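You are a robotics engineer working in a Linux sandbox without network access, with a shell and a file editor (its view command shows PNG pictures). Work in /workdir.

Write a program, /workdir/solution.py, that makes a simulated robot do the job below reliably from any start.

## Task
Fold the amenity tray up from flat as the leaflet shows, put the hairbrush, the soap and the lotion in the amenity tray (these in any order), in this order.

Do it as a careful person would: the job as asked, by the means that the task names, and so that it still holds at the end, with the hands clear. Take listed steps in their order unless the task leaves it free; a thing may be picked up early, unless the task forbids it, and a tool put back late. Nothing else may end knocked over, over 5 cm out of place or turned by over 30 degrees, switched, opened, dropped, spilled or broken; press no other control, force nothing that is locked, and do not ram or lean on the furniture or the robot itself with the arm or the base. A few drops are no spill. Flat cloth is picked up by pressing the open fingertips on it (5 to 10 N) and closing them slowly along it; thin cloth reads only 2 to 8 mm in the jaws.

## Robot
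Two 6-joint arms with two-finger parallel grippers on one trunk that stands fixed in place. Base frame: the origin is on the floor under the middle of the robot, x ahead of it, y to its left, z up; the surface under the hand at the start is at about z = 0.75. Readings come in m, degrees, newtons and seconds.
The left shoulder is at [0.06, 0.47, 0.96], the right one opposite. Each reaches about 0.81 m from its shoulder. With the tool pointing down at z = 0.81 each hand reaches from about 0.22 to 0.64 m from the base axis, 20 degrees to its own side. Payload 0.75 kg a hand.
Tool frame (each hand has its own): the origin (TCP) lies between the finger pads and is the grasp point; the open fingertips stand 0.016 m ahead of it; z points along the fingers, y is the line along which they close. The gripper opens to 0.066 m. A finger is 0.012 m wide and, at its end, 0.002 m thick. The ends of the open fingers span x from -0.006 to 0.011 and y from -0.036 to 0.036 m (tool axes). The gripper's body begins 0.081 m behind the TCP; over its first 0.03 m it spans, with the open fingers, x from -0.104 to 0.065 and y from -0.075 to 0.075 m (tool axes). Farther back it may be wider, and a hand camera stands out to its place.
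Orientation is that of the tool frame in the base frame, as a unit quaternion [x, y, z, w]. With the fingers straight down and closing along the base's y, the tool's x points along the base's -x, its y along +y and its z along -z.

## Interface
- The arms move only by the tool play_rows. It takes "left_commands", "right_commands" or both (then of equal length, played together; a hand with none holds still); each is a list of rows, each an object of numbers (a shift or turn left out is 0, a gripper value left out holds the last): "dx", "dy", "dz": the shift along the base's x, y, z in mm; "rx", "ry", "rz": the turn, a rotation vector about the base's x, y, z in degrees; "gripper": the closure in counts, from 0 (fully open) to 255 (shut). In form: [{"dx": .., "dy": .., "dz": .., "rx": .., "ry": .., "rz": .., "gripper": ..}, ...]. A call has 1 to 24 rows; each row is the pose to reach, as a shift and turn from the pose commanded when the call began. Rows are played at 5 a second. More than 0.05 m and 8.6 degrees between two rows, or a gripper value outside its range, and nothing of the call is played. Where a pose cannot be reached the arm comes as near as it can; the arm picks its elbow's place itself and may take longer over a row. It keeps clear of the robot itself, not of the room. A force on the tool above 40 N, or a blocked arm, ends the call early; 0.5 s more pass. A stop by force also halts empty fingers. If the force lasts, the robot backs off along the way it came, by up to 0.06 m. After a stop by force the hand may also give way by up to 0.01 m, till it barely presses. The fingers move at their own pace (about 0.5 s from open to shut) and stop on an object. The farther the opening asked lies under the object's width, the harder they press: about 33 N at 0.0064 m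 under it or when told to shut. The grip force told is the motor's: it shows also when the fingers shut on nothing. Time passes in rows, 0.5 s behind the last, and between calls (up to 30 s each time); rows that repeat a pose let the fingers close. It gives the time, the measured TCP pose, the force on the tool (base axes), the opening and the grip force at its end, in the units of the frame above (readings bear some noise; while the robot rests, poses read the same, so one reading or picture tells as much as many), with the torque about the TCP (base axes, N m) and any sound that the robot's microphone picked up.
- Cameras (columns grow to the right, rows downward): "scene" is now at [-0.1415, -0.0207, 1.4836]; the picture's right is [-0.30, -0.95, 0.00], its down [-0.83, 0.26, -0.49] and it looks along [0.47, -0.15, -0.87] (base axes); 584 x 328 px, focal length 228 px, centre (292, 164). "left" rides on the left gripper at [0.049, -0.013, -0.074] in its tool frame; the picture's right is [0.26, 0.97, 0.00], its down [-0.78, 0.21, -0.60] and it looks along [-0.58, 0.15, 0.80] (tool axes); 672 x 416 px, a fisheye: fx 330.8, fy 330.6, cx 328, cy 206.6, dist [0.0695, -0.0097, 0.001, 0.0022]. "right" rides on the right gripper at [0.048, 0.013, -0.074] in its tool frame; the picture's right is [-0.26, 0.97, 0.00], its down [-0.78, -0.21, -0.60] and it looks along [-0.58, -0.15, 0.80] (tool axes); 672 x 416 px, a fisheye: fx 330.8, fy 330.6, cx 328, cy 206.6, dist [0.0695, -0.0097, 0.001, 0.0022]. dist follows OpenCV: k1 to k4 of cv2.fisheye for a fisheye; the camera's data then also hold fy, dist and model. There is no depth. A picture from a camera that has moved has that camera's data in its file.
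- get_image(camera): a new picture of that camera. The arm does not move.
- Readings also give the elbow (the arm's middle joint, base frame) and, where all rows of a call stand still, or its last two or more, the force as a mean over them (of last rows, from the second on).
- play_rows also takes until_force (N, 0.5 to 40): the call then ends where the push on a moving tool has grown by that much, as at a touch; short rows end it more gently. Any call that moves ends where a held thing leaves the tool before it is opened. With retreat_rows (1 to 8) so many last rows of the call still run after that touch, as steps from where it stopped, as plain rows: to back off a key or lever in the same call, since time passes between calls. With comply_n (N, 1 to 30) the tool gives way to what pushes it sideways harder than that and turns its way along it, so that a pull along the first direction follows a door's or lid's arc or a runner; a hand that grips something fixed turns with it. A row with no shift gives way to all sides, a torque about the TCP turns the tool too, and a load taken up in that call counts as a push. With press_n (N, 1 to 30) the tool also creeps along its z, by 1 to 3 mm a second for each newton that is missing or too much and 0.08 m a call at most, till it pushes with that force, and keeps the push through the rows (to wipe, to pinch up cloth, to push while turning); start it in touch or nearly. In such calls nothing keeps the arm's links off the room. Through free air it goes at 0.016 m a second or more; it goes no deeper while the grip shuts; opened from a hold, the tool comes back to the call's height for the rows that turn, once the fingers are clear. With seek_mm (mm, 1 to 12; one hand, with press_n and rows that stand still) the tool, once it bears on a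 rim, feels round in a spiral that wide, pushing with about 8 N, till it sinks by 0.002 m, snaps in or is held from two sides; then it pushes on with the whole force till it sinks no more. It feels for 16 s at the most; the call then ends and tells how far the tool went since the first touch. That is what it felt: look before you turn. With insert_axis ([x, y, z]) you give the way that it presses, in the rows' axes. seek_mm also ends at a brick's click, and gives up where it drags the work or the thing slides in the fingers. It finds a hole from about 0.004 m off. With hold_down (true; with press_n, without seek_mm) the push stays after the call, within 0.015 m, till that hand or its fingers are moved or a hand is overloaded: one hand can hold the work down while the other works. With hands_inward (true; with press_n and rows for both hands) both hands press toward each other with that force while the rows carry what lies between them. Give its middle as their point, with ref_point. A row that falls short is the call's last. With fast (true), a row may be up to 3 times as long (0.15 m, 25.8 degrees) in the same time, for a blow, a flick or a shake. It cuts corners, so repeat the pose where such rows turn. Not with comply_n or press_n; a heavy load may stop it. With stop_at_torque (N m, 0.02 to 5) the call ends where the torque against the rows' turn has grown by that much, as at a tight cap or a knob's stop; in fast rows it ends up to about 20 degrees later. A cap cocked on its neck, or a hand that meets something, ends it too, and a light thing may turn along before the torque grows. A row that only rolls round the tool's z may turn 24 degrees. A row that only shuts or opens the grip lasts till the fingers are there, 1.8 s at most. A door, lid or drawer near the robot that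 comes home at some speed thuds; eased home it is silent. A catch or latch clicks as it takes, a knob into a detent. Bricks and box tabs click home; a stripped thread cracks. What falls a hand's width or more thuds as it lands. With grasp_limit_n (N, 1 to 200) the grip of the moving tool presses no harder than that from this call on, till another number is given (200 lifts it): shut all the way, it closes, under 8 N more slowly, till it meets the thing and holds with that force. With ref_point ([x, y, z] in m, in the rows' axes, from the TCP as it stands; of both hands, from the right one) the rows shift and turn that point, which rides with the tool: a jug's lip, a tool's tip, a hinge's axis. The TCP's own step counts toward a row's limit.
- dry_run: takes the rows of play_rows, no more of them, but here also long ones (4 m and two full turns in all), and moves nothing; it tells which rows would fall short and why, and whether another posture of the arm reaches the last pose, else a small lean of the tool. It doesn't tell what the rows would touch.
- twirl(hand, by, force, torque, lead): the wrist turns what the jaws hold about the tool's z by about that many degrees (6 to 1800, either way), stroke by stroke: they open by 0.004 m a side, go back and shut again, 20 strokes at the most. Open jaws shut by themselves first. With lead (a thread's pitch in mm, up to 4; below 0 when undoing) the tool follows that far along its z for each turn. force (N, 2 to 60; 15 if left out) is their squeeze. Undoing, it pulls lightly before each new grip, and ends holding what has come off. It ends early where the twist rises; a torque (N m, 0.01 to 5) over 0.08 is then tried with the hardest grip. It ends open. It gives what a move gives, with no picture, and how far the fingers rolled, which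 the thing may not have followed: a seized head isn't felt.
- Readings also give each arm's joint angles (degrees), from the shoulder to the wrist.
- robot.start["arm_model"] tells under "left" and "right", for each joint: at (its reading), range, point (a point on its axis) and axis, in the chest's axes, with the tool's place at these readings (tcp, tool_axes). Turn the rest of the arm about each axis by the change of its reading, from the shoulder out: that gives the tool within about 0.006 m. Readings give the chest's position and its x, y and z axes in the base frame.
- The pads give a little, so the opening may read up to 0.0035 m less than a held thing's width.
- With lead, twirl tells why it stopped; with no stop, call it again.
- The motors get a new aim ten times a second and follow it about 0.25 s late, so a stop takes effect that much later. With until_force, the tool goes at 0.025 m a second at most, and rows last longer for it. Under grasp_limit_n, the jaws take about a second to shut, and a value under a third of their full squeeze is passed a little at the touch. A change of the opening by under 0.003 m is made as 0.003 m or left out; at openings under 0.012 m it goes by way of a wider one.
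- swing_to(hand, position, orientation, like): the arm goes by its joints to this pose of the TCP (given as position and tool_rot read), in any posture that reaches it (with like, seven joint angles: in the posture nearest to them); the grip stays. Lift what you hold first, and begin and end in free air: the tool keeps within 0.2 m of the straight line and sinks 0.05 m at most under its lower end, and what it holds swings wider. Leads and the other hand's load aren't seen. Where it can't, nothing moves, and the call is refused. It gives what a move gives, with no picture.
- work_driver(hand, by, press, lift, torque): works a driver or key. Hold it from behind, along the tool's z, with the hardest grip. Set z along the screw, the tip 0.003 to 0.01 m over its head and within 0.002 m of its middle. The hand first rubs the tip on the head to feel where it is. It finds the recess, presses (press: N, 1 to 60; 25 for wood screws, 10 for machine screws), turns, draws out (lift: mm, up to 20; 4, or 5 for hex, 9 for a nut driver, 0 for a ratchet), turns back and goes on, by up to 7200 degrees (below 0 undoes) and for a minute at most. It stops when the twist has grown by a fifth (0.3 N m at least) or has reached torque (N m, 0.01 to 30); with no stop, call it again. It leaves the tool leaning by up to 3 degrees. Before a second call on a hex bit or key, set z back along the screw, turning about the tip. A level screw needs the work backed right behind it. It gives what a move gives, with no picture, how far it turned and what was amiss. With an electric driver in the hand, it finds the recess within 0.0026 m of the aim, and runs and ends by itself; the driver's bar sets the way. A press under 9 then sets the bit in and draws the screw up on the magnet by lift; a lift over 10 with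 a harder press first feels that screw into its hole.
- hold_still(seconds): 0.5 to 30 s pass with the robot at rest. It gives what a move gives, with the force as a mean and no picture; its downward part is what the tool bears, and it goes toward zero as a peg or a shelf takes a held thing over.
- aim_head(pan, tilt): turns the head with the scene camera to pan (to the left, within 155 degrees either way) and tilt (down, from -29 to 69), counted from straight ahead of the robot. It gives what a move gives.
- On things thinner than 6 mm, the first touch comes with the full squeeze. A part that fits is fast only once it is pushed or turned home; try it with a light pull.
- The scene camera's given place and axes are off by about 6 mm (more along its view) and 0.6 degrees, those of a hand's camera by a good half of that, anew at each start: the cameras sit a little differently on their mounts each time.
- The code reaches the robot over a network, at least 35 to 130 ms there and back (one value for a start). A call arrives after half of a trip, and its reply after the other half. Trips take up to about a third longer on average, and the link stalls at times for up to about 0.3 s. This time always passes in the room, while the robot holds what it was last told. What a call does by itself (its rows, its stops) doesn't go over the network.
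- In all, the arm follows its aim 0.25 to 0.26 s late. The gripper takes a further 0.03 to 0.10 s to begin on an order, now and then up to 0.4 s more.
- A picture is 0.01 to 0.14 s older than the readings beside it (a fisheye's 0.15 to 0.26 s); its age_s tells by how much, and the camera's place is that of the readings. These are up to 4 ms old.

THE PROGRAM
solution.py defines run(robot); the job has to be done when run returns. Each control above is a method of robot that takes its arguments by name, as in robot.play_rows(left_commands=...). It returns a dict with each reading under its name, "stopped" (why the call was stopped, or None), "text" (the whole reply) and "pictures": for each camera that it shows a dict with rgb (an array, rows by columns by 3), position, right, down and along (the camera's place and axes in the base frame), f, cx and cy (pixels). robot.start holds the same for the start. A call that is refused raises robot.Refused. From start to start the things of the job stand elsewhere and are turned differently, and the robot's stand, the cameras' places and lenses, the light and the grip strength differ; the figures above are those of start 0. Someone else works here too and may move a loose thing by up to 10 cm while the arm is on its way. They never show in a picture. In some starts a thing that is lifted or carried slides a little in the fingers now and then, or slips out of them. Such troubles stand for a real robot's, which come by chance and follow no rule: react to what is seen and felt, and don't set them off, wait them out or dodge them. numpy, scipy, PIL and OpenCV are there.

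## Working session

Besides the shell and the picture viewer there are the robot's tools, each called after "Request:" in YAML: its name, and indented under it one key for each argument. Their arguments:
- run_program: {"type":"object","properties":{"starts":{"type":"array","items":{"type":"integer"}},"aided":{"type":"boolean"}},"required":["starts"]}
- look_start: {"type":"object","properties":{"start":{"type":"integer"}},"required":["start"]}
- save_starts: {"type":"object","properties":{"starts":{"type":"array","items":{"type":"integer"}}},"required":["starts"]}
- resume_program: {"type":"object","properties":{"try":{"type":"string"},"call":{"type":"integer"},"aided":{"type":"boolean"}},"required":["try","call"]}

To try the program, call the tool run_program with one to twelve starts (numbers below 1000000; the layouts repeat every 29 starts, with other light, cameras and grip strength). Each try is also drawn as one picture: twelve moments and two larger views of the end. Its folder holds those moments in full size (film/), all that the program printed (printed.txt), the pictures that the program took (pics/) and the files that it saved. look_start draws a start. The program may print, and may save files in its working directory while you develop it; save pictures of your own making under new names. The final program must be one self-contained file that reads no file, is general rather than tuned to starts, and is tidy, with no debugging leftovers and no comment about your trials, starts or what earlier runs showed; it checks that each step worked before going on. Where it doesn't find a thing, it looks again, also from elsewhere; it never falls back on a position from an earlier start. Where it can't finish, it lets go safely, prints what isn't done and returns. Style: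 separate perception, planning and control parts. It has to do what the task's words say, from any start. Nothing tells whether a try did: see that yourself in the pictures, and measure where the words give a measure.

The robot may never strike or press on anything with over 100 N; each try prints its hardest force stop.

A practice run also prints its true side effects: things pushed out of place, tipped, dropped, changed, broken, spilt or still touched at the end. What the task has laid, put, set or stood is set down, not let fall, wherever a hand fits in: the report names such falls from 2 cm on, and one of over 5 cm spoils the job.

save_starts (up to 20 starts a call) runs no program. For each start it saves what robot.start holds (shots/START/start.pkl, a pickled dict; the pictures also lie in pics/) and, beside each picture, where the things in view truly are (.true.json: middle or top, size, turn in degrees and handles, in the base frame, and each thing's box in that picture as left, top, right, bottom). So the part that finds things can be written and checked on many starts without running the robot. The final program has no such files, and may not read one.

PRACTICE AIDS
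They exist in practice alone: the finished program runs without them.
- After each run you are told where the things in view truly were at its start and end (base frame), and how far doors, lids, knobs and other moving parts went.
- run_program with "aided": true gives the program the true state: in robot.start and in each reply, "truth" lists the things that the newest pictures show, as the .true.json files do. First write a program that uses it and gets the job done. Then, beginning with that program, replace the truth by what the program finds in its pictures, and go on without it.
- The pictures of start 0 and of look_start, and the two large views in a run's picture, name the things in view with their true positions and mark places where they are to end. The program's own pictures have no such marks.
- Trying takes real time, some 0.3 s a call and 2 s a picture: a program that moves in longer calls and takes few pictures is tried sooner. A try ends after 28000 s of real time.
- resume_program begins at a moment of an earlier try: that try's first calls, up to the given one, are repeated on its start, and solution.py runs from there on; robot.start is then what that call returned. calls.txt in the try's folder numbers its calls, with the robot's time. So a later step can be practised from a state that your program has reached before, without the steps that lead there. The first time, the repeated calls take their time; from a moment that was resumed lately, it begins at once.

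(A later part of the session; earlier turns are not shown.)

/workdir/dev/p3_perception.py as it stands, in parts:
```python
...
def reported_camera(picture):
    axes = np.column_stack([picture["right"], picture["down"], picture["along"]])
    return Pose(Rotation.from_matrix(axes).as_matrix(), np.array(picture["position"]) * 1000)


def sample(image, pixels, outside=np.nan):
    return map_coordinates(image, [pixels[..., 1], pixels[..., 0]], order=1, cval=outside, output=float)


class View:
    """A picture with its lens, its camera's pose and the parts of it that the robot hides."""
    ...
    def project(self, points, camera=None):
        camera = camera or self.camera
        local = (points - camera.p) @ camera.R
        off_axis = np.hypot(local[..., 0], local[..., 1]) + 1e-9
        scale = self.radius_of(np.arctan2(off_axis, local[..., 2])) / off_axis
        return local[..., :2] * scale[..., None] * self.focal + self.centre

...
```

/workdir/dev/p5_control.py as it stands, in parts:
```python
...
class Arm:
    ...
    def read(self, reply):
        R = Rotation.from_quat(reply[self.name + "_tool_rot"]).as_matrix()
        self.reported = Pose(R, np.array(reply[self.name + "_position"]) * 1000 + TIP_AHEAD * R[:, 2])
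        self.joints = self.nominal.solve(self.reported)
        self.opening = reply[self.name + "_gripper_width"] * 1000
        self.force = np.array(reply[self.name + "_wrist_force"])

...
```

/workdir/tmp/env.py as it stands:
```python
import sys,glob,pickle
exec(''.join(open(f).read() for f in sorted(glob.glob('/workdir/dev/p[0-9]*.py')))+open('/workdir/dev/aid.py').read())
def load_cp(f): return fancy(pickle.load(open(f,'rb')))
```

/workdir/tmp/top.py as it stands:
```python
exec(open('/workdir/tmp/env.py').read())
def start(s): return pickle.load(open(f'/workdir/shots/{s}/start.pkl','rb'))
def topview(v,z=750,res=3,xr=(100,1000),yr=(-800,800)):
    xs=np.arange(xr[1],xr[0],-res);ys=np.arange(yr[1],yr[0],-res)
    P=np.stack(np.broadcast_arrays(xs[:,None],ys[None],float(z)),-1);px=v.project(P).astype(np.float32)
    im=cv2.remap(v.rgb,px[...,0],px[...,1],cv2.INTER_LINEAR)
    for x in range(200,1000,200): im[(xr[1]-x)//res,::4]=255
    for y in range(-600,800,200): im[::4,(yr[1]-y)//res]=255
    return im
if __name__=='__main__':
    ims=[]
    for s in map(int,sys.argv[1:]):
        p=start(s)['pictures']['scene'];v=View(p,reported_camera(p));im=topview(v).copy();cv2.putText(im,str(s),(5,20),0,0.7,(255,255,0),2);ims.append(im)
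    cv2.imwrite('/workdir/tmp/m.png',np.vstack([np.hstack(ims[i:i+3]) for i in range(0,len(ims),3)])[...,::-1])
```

View /workdir/tmp/m.png

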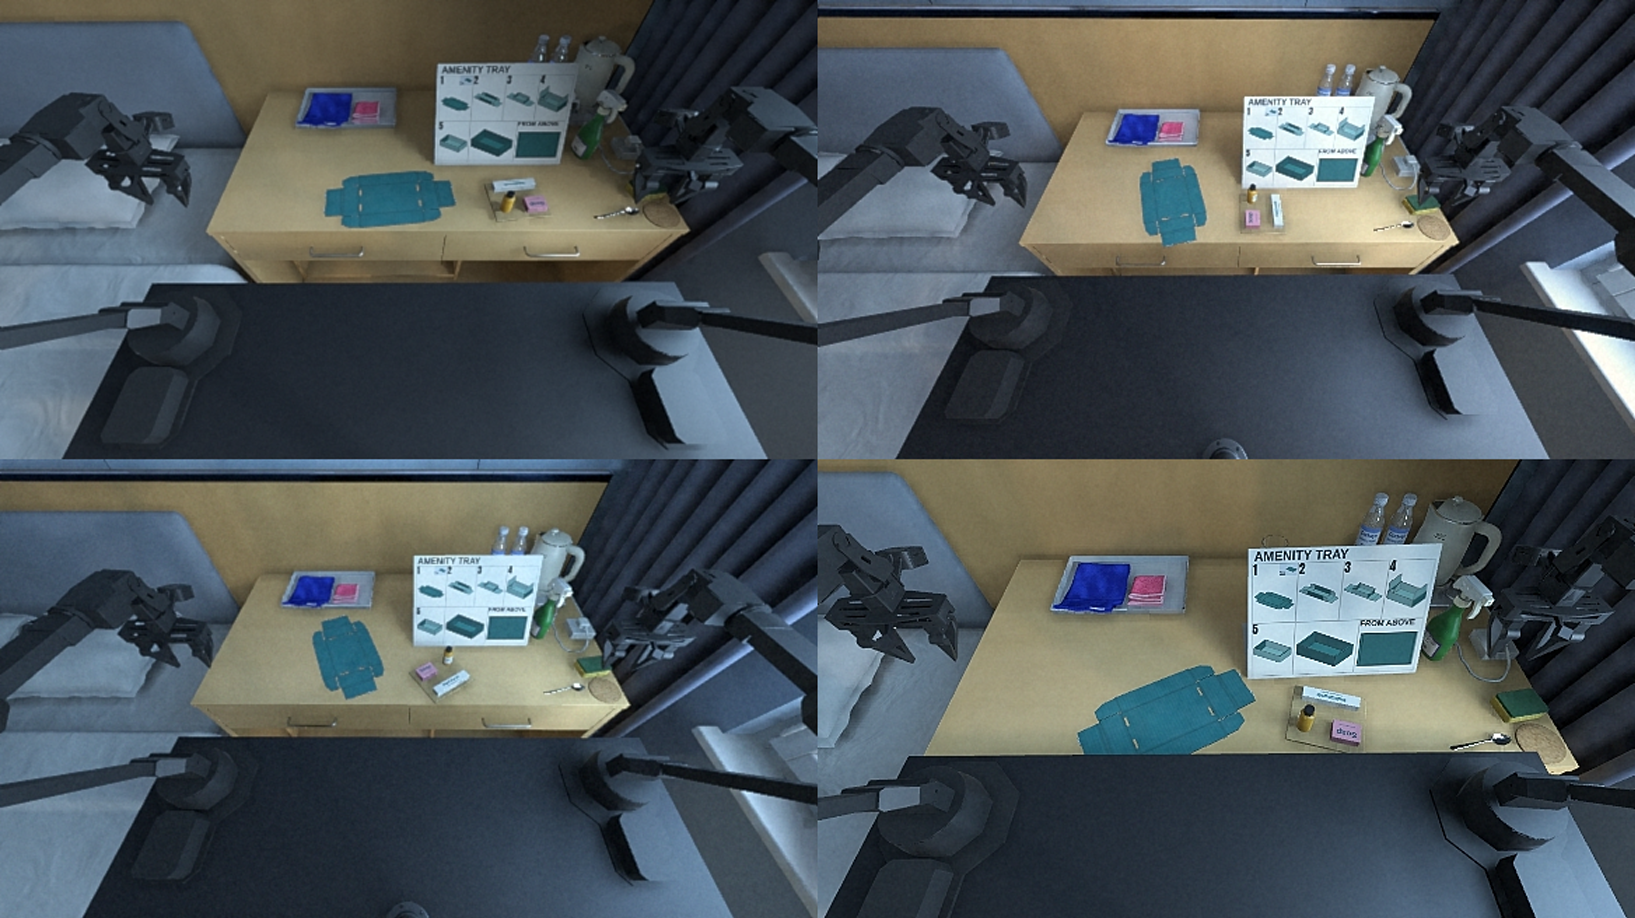

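```bash
cd /workdir; cat > tmp/lay.py <<'E'
exec(open('/workdir/tmp/top.py').read().split("if __name__")[0])
import json,glob
def truth(s):
    T={}
    for f in glob.glob(f'/workdir/shots/{s}/pics/*.true.json'):
        d=json.load(open(f));d=d if isinstance(d,list) else d.get('things',d)
        for t in d: T[t['name']]=t
    return T
if __name__=='__main__':
    for s in range(29):
        T=truth(s);c=lambda n:np.round(np.array(T[n]['centre'][:2])*1000).astype(int) if n in T else None
        st=start(s)
        if s==0: print(list(T)[:60]);print({k:T[k] for k in T if 'leaflet' in k or k=='lotion'})
        L=[k for k in T if 'leaflet' in k][0]
        print(s,'tray',c('amenity tray'),round(T['amenity tray']['yaw']),'board',c('toiletries board'),round(T['toiletries board']['yaw']),'hb',c('hairbrush'),'so',c('soap'),'lo',c('lotion'),'leaf',c(L),T[L].get('yaw'),np.round(st['chest position'],3))
E
python3 tmp/lay.py | cut -c1-900
```

```text
['amenity tray', 'hairbrush', 'amenity tray inside', 'soap', 'lotion', 'amenity tray right front ear', 'amenity tray right outer wall', 'amenity tray right wall top', 'amenity tray right inner wall', 'amenity tray front wall', 'amenity tray right back ear', 'amenity tray back wall', 'toiletries board', 'amenity tray left front ear', 'amenity tray left outer wall', 'folding leaflet']
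{'lotion': {'name': 'lotion', 'centre': [0.357, -0.25, 0.795], 'size': [0.032, 0.032, 0.075], 'yaw': 112.0, 'tilt': 0, 'foot_top_z': [0.758, 0.833], 'box': [-44, -55, -2, -2]}, 'folding leaflet': {'name': 'folding leaflet', 'centre': [0.635, -0.217, 0.883], 'size': [0.42, 0.193, 0.265], 'yaw': -89.0, 'tilt': 0, 'foot_top_z': [0.75, 1.015], 'box': [-74, 38, 110, 316]}}
0 tray [470 234] -136 board [ 408 -283] 112 hb [ 452 -265] so [ 390 -333] lo [ 357 -250] leaf [ 635 -217] -89.0 [ 0. -0.  1.]
1 tray [473  91] 79 board [ 394 -341] -4 hb [ 391 -389] so [ 357 -303] lo [ 447 -310] leaf [ 631 -361] -92.0 [-0.  0.  1.]
2 tray [399 109] -56 board [ 331 -281] 90 hb [ 379 -281] so [ 296 -321] lo [ 296 -231] leaf [ 545 -340] -90.0 [-0.  0.  1.]
3 tray [457 166] 156 board [ 414 -245] -114 hb [ 370 -226] so [ 462 -223] lo [ 426 -305] leaf [ 645 -240] -90.0 [-0. -0.  1.]
4 tray [341 205] -141 board [ 314 -202] 103 hb [ 361 -192] so [ 289 -249] lo [ 269 -161] leaf [ 522 -211] -89.0 [-0.  0.  1.]Traceback (most recent call last):
  File "/workdir/tmp/lay.py", line 14, in <module>
    L=[k for k in T if 'leaflet' in k][0]
      ~~~~~~~~~~~~~~~~~~~~~~~~~~~~~~~~^^^
IndexError: list index out of range
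```

```bash
cd /workdir; sed -i "s/L=\[k for k in T if 'leaflet' in k\]\[0\]/L='folding leaflet'/; s/T\[L\].get('yaw'),np.round(st\['chest position'\],3)/T.get(L,{}).get('yaw')/; /if s==0/d" tmp/lay.py; python3 tmp/lay.py | cut -c1-200; python3 - <<'E'
import pickle,numpy as np
for s in (0,13,27):
    st=pickle.load(open(f'/workdir/shots/{s}/start.pkl','rb'));m=st['arm_model']['left'];print(st['chest position'],m['point'][1],m['range'],st['pictures']['scene']['position'],st['pictures']['scene']['f'])
E
```

```text
0 tray [470 234] -136 board [ 408 -283] 112 hb [ 452 -265] so [ 390 -333] lo [ 357 -250] leaf [ 635 -217] -89.0
1 tray [473  91] 79 board [ 394 -341] -4 hb [ 391 -389] so [ 357 -303] lo [ 447 -310] leaf [ 631 -361] -92.0
2 tray [399 109] -56 board [ 331 -281] 90 hb [ 379 -281] so [ 296 -321] lo [ 296 -231] leaf [ 545 -340] -90.0
3 tray [457 166] 156 board [ 414 -245] -114 hb [ 370 -226] so [ 462 -223] lo [ 426 -305] leaf [ 645 -240] -90.0
4 tray [341 205] -141 board [ 314 -202] 103 hb [ 361 -192] so [ 289 -249] lo [ 269 -161] leaf [ 522 -211] -89.0
5 tray [326 117] -100 board [ 357 -201] 155 hb [ 377 -158] so [ 379 -250] lo [ 297 -212] leaf None None
6 tray [439 111] -41 board [ 314 -343] -84 hb [ 266 -348] so [ 344 -300] lo [ 354 -389] leaf [ 540 -294] -90.0
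7 tray [505  67] 96 board [ 493 -327] 97 hb [ 541 -322] so [ 463 -371] lo [ 452 -282] leaf [ 745 -290] -90.0
8 tray [350 288] -91 board [ 318 -110] 106 hb [364 -97] so [ 295 -159] lo [270 -72] leaf [ 539 -222] -91.0
9 tray [525 177] -84 board [ 452 -196] 171 hb [ 460 -149] so [ 486 -237] lo [ 397 -223] leaf None None
10 tray [435  53] 86 board [ 433 -260] -6 hb [ 429 -308] so [ 397 -221] lo [ 487 -230] leaf None None
[0.0, -0.0, 0.9602] [0.06, 0.47, 0.0] [[-175.0, 175.0], [-104.0, 70.0], [0.0, 0.0], [2.0, 178.0], [-175.0, 175.0], [-105.0, 126.0], [-175.0, 175.0]] [-0.1415 -0.0207  1.4836] 227.9
[-0.0002, -0.0001, 0.9599] [0.06, 0.47, 0.0] [[-175.0, 175.0], [-104.0, 70.0], [0.0, 0.0], [2.0, 178.0], [-175.0, 175.0], [-105.0, 126.0], [-175.0, 175.0]] [-0.1229 -0.0025  1.5028] 196.5
[0.0, 0.0002, 0.96] [0.06, 0.47, 0.0] [[-175.0, 175.0], [-104.0, 70.0], [0.0, 0.0], [2.0, 178.0], [-175.0, 175.0], [-105.0, 126.0], [-175.0, 175.0]] [-0.1261 -0.0075  1.4983] 265.0Traceback (most recent call last):
  File "/workdir/tmp/lay.py", line 14, in <module>
    print(s,'tray',c('amenity tray'),round(T['amenity tray']['yaw']),'board',c('toiletries board'),round(T['toiletries board']['yaw']),'hb',c('hairbrush'),'so',c('soap'),'lo',c('lotion'),'leaf',c(L),T.get(L,{}).get('yaw'))
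                                                                                                         ~^^^^^^^^^^^^^^^^^^^^
KeyError: 'toiletries board'
```

```bash
cd /workdir; sed -i "s/round(T\['toiletries board'\]\['yaw'\])/T.get('toiletries board',{}).get('yaw')/; s/round(T\['amenity tray'\]\['yaw'\])/T.get('amenity tray',{}).get('yaw')/" tmp/lay.py; python3 tmp/lay.py | tail -18| cut -c1-200; python3 tmp/top.py 13 14 18 20 21 25
```

```text
11 tray [324  33] -127.0 board None None hb [ 351 -413] so [ 259 -416] lo [ 295 -334] leaf [ 545 -340] -90.0
12 tray [489  83] -82.0 board [ 455 -345] -105.0 hb [ 409 -333] so [ 499 -315] lo [ 476 -402] leaf [ 664 -315] -91.0
13 tray [521 185] 14.0 board [ 446 -130] -1.0 hb [ 445 -178] so [407 -94] lo [497 -96] leaf None None
14 tray [557 207] -120.0 board [ 471 -165] 98.0 hb [ 519 -159] so [ 442 -210] lo [ 430 -121] leaf None None
15 tray [552 193] 84.0 board [ 457 -218] -107.0 hb [ 411 -204] so [ 502 -190] lo [ 476 -277] leaf None None
16 tray [399 246] 67.0 board [ 345 -124] 93.0 hb [ 393 -121] so [ 312 -166] lo [307 -76] leaf None None
17 tray [396 113] 65.0 board [ 361 -218] -72.0 hb [ 315 -233] so [ 382 -169] lo [ 410 -254] leaf [ 583 -287] -93.0
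18 tray [529 222] -86.0 board [ 453 -139] 98.0 hb [ 500 -133] so [ 424 -184] lo [411 -95] leaf None None
19 tray [511 139] 82.0 board [ 468 -335] -11.0 hb [ 459 -383] so [ 435 -293] lo [ 523 -311] leaf None None
20 tray [487 126] -75.0 board [ 496 -215] 0.0 hb [ 496 -263] so [ 456 -180] lo [ 546 -180] leaf None None
21 tray [550 228] 22.0 board [ 441 -112] -56.0 hb [ 401 -139] so [447 -59] lo [ 498 -133] leaf [ 680 -227] -89.0
22 tray [337  13] 85.0 board [ 346 -334] -116.0 hb [ 303 -313] so [ 395 -314] lo [ 355 -394] leaf None None
23 tray [445 144] -90.0 board [ 373 -205] -66.0 hb [ 329 -224] so [ 388 -154] lo [ 425 -236] leaf [ 595 -290] -90.0
24 tray [463 127] 79.0 board [ 426 -307] -105.0 hb [ 379 -295] so [ 470 -277] lo [ 447 -364] leaf None None
25 tray [543 230] -110.0 board [ 464 -132] -119.0 hb [ 422 -109] so [ 514 -115] lo [ 470 -193] leaf None None
26 tray [353  73] 38.0 board None None hb [ 298 -278] so [ 346 -357] lo [ 256 -366] leaf None None
27 tray [310 128] 117.0 board None None hb [ 346 -247] so [ 255 -264] lo [ 279 -177] leaf None None
28 tray [442 222] 82.0 board [ 407 -235] -25.0 hb [ 387 -279] so [ 386 -187] lo [ 467 -225] leaf [ 645 -240] -90.0
```

View /workdir/tmp/m.png

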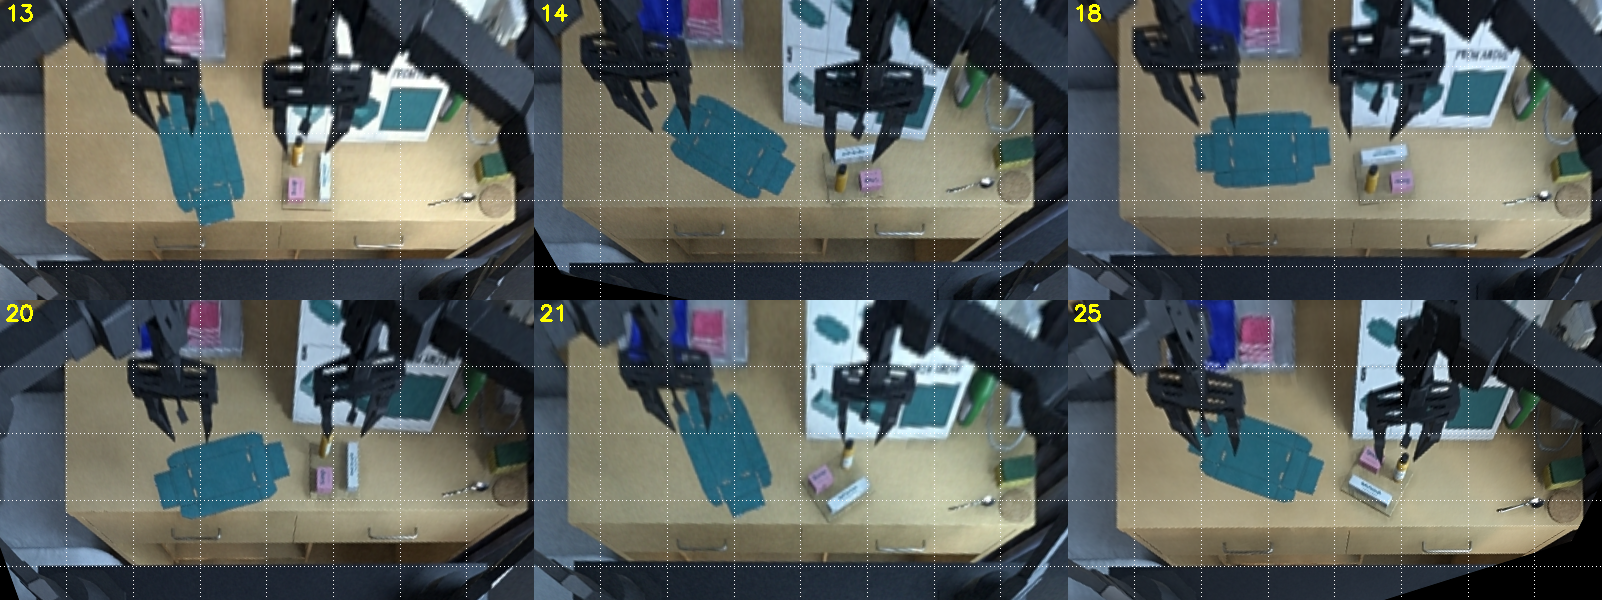

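```bash
cd /workdir; cat > tmp/crops.py <<'E'
exec(open('/workdir/tmp/lay.py').read().split("if __name__=='__main__':\n    for s")[0])
ims=[]
for s in range(29):
    st=start(s);T=truth(s)
    if 'hairbrush' not in T: continue
    p=st['pictures']['right'];v=View(p,reported_camera(p));c=np.mean([T[n]['centre'] for n in('soap','lotion','hairbrush')],axis=0)*1000
    px=v.project(c)
    if 90<px[0]<590 and 60<px[1]<380:
        x,y=int(np.clip(px[0]-130,0,412)),int(np.clip(px[1]-110,0,196));im=v.rgb[y:y+220,x:x+260].copy();cv2.putText(im,str(s),(5,20),0,0.7,(255,255,0),2);ims.append(im)
print(len(ims));ims=ims[:12]
while len(ims)%4: ims.append(ims[0]*0)
cv2.imwrite('/workdir/tmp/m.png',cv2.resize(np.vstack([np.hstack(ims[i:i+4]) for i in range(0,len(ims),4)])[...,::-1],None,fx=1.5,fy=1.5,interpolation=cv2.INTER_CUBIC))
E
python3 tmp/crops.py
```

```text
19
```

View /workdir/tmp/m.png

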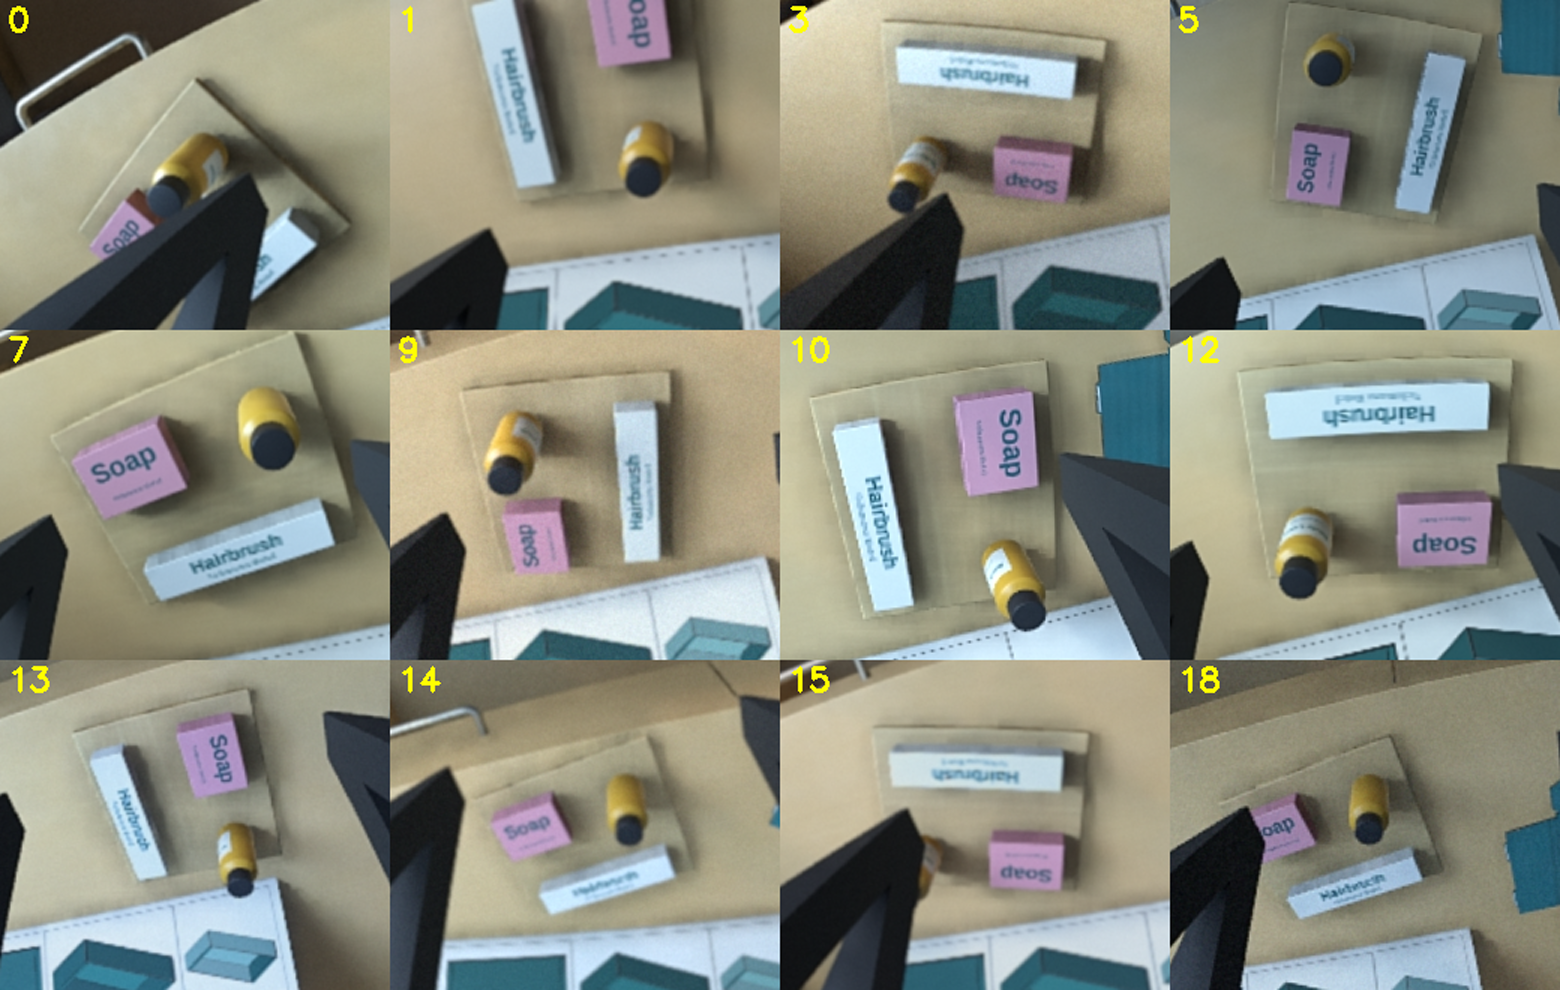

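```bash
cd /workdir; cat > tmp/col.py <<'E'
exec(open('/workdir/tmp/lay.py').read().split("if __name__=='__main__':\n    for s")[0])
H={}
for s in range(29):
    st=start(s)
    for cam in('scene','right','left'):
        p=st['pictures'][cam];v=View(p,reported_camera(p))
        G=np.stack(np.meshgrid(np.arange(250,700,15.),np.arange(-450,550,15.),[750.]),-1).reshape(-1,3);px=v.project(G)
        c=np.stack([sample(v.smooth[...,k],px) for k in range(3)],1);c=c[c[:,0]>1.15*c[:,2]];c=c[c[:,1]>np.percentile(c[:,1],30)];tab=np.median(c,0)
        f=np.log((v.smooth+6)/(tab+6));F=np.stack([f[...,0]-f[...,1],f[...,2]-f[...,1],f[...,1]],-1)
        H.setdefault(('all',cam),[]).append(F[20:-20,20:-20].reshape(-1,3)[::7])
        d=json.load(open(f'/workdir/shots/{s}/pics/000_{cam}.true.json'));d=d if isinstance(d,list) else d['things']
        for t in d:
            if t['name'] in('soap','hairbrush','lotion','amenity tray'):
                l,tp,r,b=t['box'];m=0 if cam=='scene' else 12
                H.setdefault((t['name'],cam=='scene'),[]).append(F[max(0,tp-m):max(0,b+m),max(0,l-m):max(0,r+m)].reshape(-1,3))
rows=[]
for sc in(False,True):
  for ax,lo,hi in((1,-2,1.5),(2,-3,0.8)):
    row=[]
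    for n in('soap','hairbrush','lotion','amenity tray'):
        F=np.vstack(H[n,sc]);h=np.histogram2d(F[:,ax],F[:,0],bins=(120,200),range=((lo,hi),(-2,0.8)))[0]
        im=cv2.applyColorMap((np.log1p(h)/np.log1p(h.max())*255).astype(np.uint8)[::-1],cv2.COLORMAP_INFERNO);im=cv2.resize(im,(400,240),interpolation=0)
        for x in np.arange(-2,0.8,0.5): im[::4 if x else 2,int((x+2)/2.8*400)]=255
        for y in np.arange(lo+0.5,hi,0.5): im[int((hi-y)/(hi-lo)*240),::4 if y else 2]=255
        cv2.putText(im,n+(' scene' if sc else '')+(' blue' if ax==1 else ' light'),(5,15),0,0.5,(255,255,255),1);row.append(im)
    rows.append(np.hstack(row))
cv2.imwrite('/workdir/tmp/m.png',np.vstack(rows))
E
python3 tmp/col.py
```

```text
Traceback (most recent call last):
  File "/workdir/tmp/col.py", line 14, in <module>
    l,tp,r,b=t['box'];m=0 if cam=='scene' else 12
             ~^^^^^^^
KeyError: 'box'
```

View /workdir/tmp/m.png

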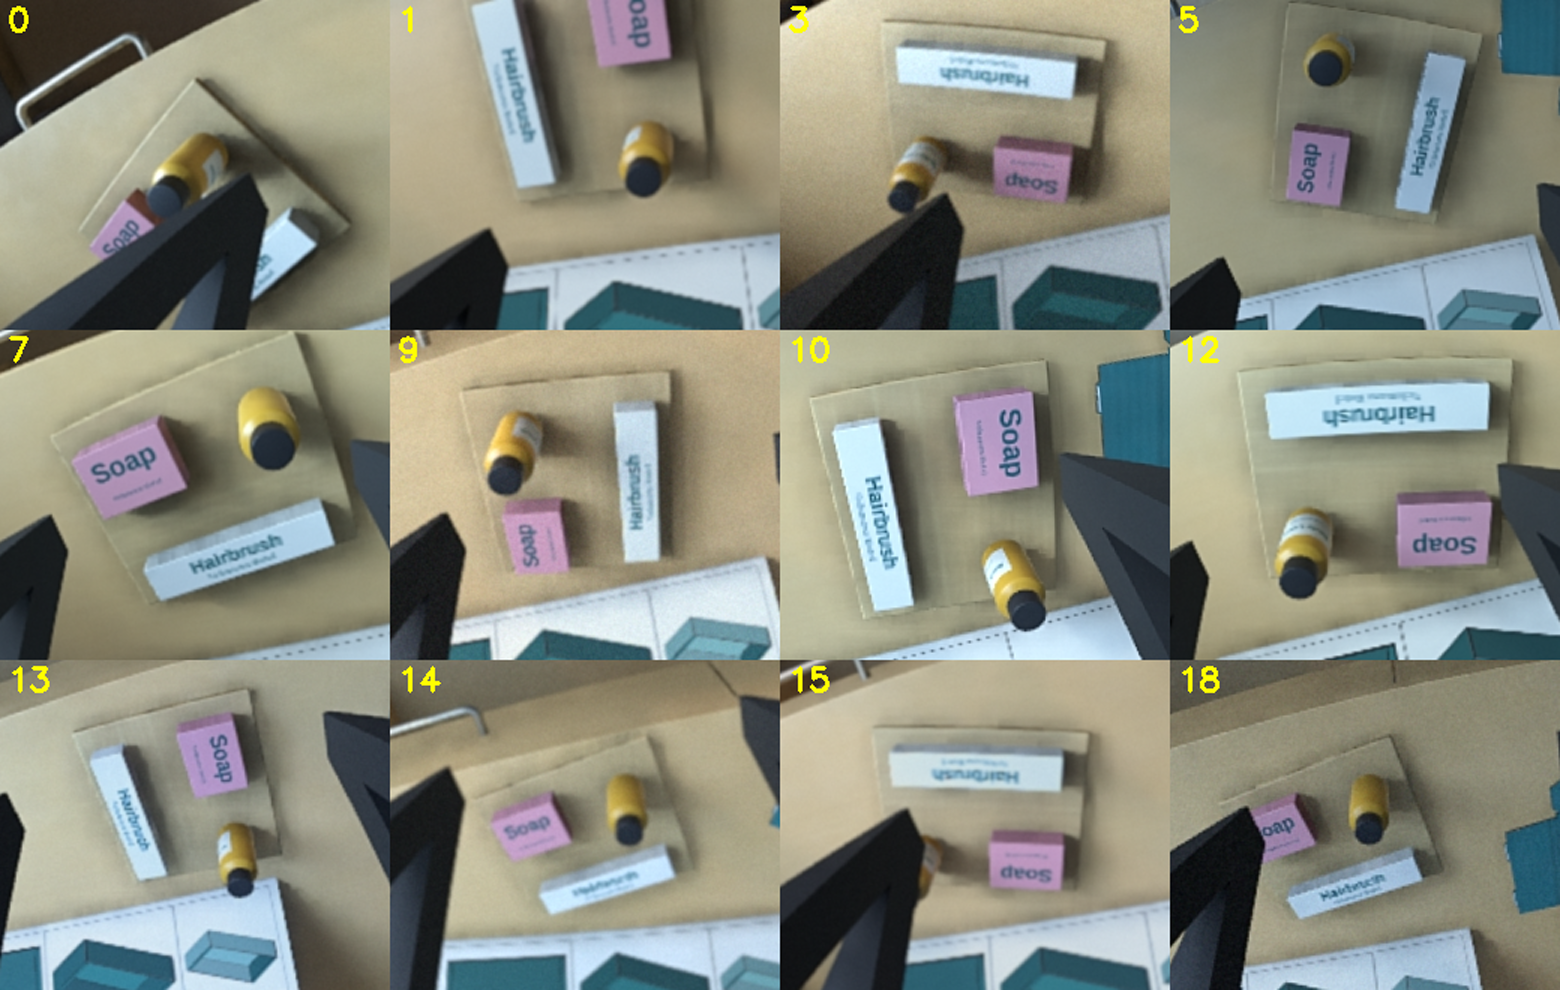

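```bash
cd /workdir; sed -i "s/if t\['name'\] in('soap','hairbrush','lotion','amenity tray'):/if t['name'] in('soap','hairbrush','lotion','amenity tray') and 'box' in t:/" tmp/col.py; python3 tmp/col.py && echo ok
```

```text
ok
```

View /workdir/tmp/m.png

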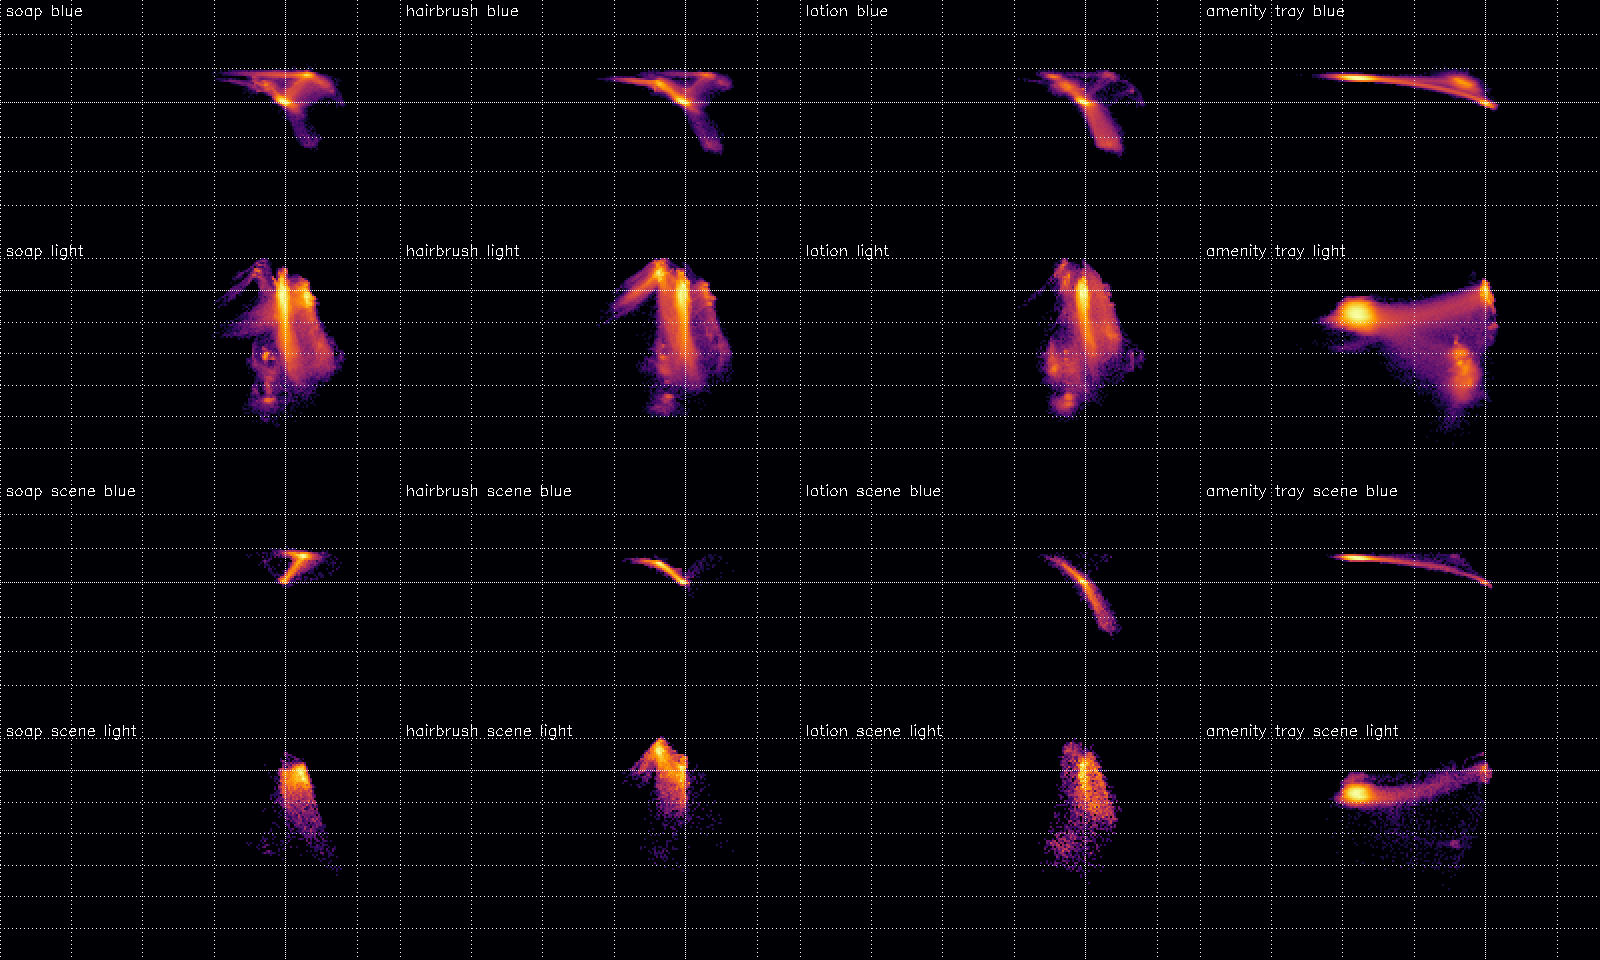

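```bash
cd /workdir; grep -v "^  #" runs/054_start22/log.txt | cut -c1-150; grep heard runs/054_start22/log.txt | cut -c1-100; echo; tail -22 runs/051_start22/log.txt | sed 's/ -(e[^)]*)//' | cut -c1-200
```

```text
#325 in 89.7 69.8 107.8 tab 89.79 3.17 w 14.6 G 0.1 F [-0.4 -1.   1. ] tip [95.3 -0.1 11.1]
#326 lim 2 89.9 71.8 108.3 tab 91.83 2.87 w 9.0 G 3.5 F [-0.7 -0.7  2.5] tip [94.9  0.4 10.9]
#327 lim 4 89.8 73.0 107.2 tab 91.88 2.74 w 9.0 G 3.1 F [-0.5 -1.5  2.1] tip [95.   0.4 10.8]
#328 lim 6 89.8 73.2 107.0 tab 91.87 2.72 w 9.0 G 6.0 F [ 0.9 -0.8  1.9] tip [95.   0.4 10.7]
#329 lim 8 89.8 73.5 106.7 tab 91.86 2.68 w 8.7 G 8.6 F [-1.2 -0.6  2.1] tip [95.   0.4 10.7]
#330 lim 11 89.8 73.5 106.7 tab 91.86 2.68 w 8.7 G 10.2 F [-0.8 -0.4  1.3] tip [95.   0.4 10.7]
#331 lim 14 89.8 73.7 106.5 tab 91.85 2.66 w 8.7 G 12.1 F [-0.4 -1.   2.7] tip [95.   0.4 10.7]
#332 lim 20 89.8 73.7 106.6 tab 91.94 2.66 w 8.4 G 20.6 F [ 0.3 -0.1  2.1] tip [95.   0.4 10.7]
#333 lim 12 89.8 73.7 106.5 tab 91.85 2.66 w 8.7 G 12.8 F [-0.9 -2.4  3.6] tip [95.   0.4 10.7]
#334 lim 8 89.8 73.8 106.4 tab 91.85 2.65 w 8.7 G 8.3 F [-0.5 -1.4  4.6] tip [95.   0.4 10.7]
#335 lim 6 89.8 74.0 106.2 tab 91.84 2.62 w 9.0 G 6.8 F [-0.1 -2.1  4.9] tip [95.   0.4 10.6]
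#336 lim 4 89.8 74.5 105.8 tab 91.91 2.57 w 9.0 G 4.3 F [ 0.2 -1.2  0.9] tip [95.4  0.5 10.8]
#337 lim 2 89.7 75.9 104.4 tab 91.87 2.42 w 9.2 G 2.6 F [-1.  -2.5  2.4] tip [95.4  0.5 10.6]
#339 psi -4 90.4 79.4 101.1 tab 91.94 1.93 w 9.0 G 8.1 F [1.  2.  1.9] tip [95.4  0.6 10.3]
#340 psi -8 90.5 79.6 100.9 tab 91.94 1.89 w 9.8 G 9.8 F [3.2 3.4 3.3] tip [95.6  0.7 10.1]
#341 psi -12 90.5 79.6 100.9 tab 91.94 1.89 w 12.6 G 9.6 F [3.2 2.8 1.5] tip [96.9  1.   9.8]
#343 open 89.5 79.7 99.3 tab 90.66 2.01 w 30.0 G 0.0 F [-1.3 -0.5  0.7] tip [95.1  0.5 10.2]
#348 push 15 90.4 87.8 92.7 tab 91.83 0.92 w 55.4 G 0.1 F [-0.5 -2.9 13.6] tip [92.4 -0.7 52.6]
#349 push 30 90.1 90.5 90.1 tab 91.91 0.63 w 55.4 G 0.0 F [-0.7 -2.3 24.2] tip [92.5 -0.8 52.3]
#350 push 36 89.8 90.7 89.8 tab 91.82 0.64 w 55.4 G 0.1 F [-0.3 -2.  29.1] tip [92.8 -0.8 52.2]
  #340 heard: click, click

#294 (84, 72, 30, 48, 0, -2, 0)0.0 [407.7 152.3 89.7] W 87,86 +(e 87,87 o 69,66,11) tip [105.2   0.   60.1] err [0.5 0.1 0.1] F [1.6 2.9 1.5] w 45.9
#295 (57, 57, 28, 49, 0, -2, -2)0.0 [407.7 152.2 89.7] W 87,86 +(e 89,89 o 87,76,13) tip [79.8  0.4 45.2] err [ 1.3  0.4 -0.4] F [2.3 2.8 1.6] w 49.0
#296 (55, 38, 20, 48, 0, 0, -3)0.7 [407.6 152.3 89.7] W 87,86 +(e 90,90 o 90,96,17) tip [79.2  0.2 28.8] err [ 1.7  0.3 -1. ] F [1.9 3.8 2.7] w 49.0
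#297 (60, 23, 10, 41, 1, 0, -3)1.0 [407.7 152.2 89.7] W 87,86 +(e 89,89 o 88,98,34) tip [80.4 -0.6 20.1] err [ 0.2 -0.6  0.7] F [2.3 2.8 3.8] w 40.6
#298 (68, 14, 3, 32, 1.5, 0, -1)1.1 [407.7 152.2 89.7] W 87,86 +(e 89,89 o 88,98,51) tip [84.2 -0.8 14.1] err [ 0.3 -0.9  1. ] F [2.8 1.8 3.5] w 31.6
#299 (73, 11.5, 0, 27, 2, 0, 0)5.5 [407.7 152.3 89.7] W 87,86 +(e 89,89 o 89,98,61) tip [87.5 -1.2 12.8] err [ 1.1 -1.2  1.3] F [3.  4.2 5.3] w 24.1
#300 (75, 11.5, 0, 25, 5, 0, 1)12.8 [407.7 152.3 89.7] W 87,86 +(e 89,89 o 89,96,64) tip [87.9 -1.1 12.6] err [ 0.5 -1.2  1.2] F [-2.8 -2.2  0. ] w 23.2
#301 (78, 12, 0, 22, 8, 0, 2)18.1 [407.7 152.3 89.7] W 87,86 +(e 89,89 o 89,91,70) tip [88.6 -1.2 12.6] err [-0.3 -1.2  0.6] F [ 0.3 -0.3 -2.7] w 21.8
#302 (83, 12, 0, 17, 9, 0, 2)19.4 [407.7 152.3 89.7] W 87,86 +(e 89,89 o 89,78,91) tip [91.1 -1.1 13.1] err [-0.3 -1.2  1.2] F [-1.2 -2.5 -1.7] w 16.8
#303 (88, 12, 0, 12, 9, 0, 2)16.2 [407.7 152.3 89.7] W 87,86 +(e 90,90 o 90,71,110) tip [94.8 -1.4 13.8] err [ 0.9 -1.5  1.8] F [-3.  -2.3 -3. ] w 8.4
#304 shut [407.7 152.3 89.7] W 87,86 +(e 90,90 o 90,71,109) tip [94.9 -1.3 13.7] err [ 0.9 -1.4  1.8] F [-2.1 -2.9 -3.9] w 8.4
15.7
checkpoint 304
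#305 open [407.7 152.2 89.7] W 87,86 +(e 90,90 o 90,70,108) tip [94.7 -1.6 13.8] err [ 0.7 -1.7  1.8] F [-0.1 -1.4  0.4] w 30.5
#307 up [407.7 152.2 89.7] W 87,86 +(e 90,90 o 90,70,108) tip [95.2 -0.7 92. ] err [ 1.2 -0.8  0. ] F [ 0.4  0.  -2.6] w 30.5
checkpoint 307
```

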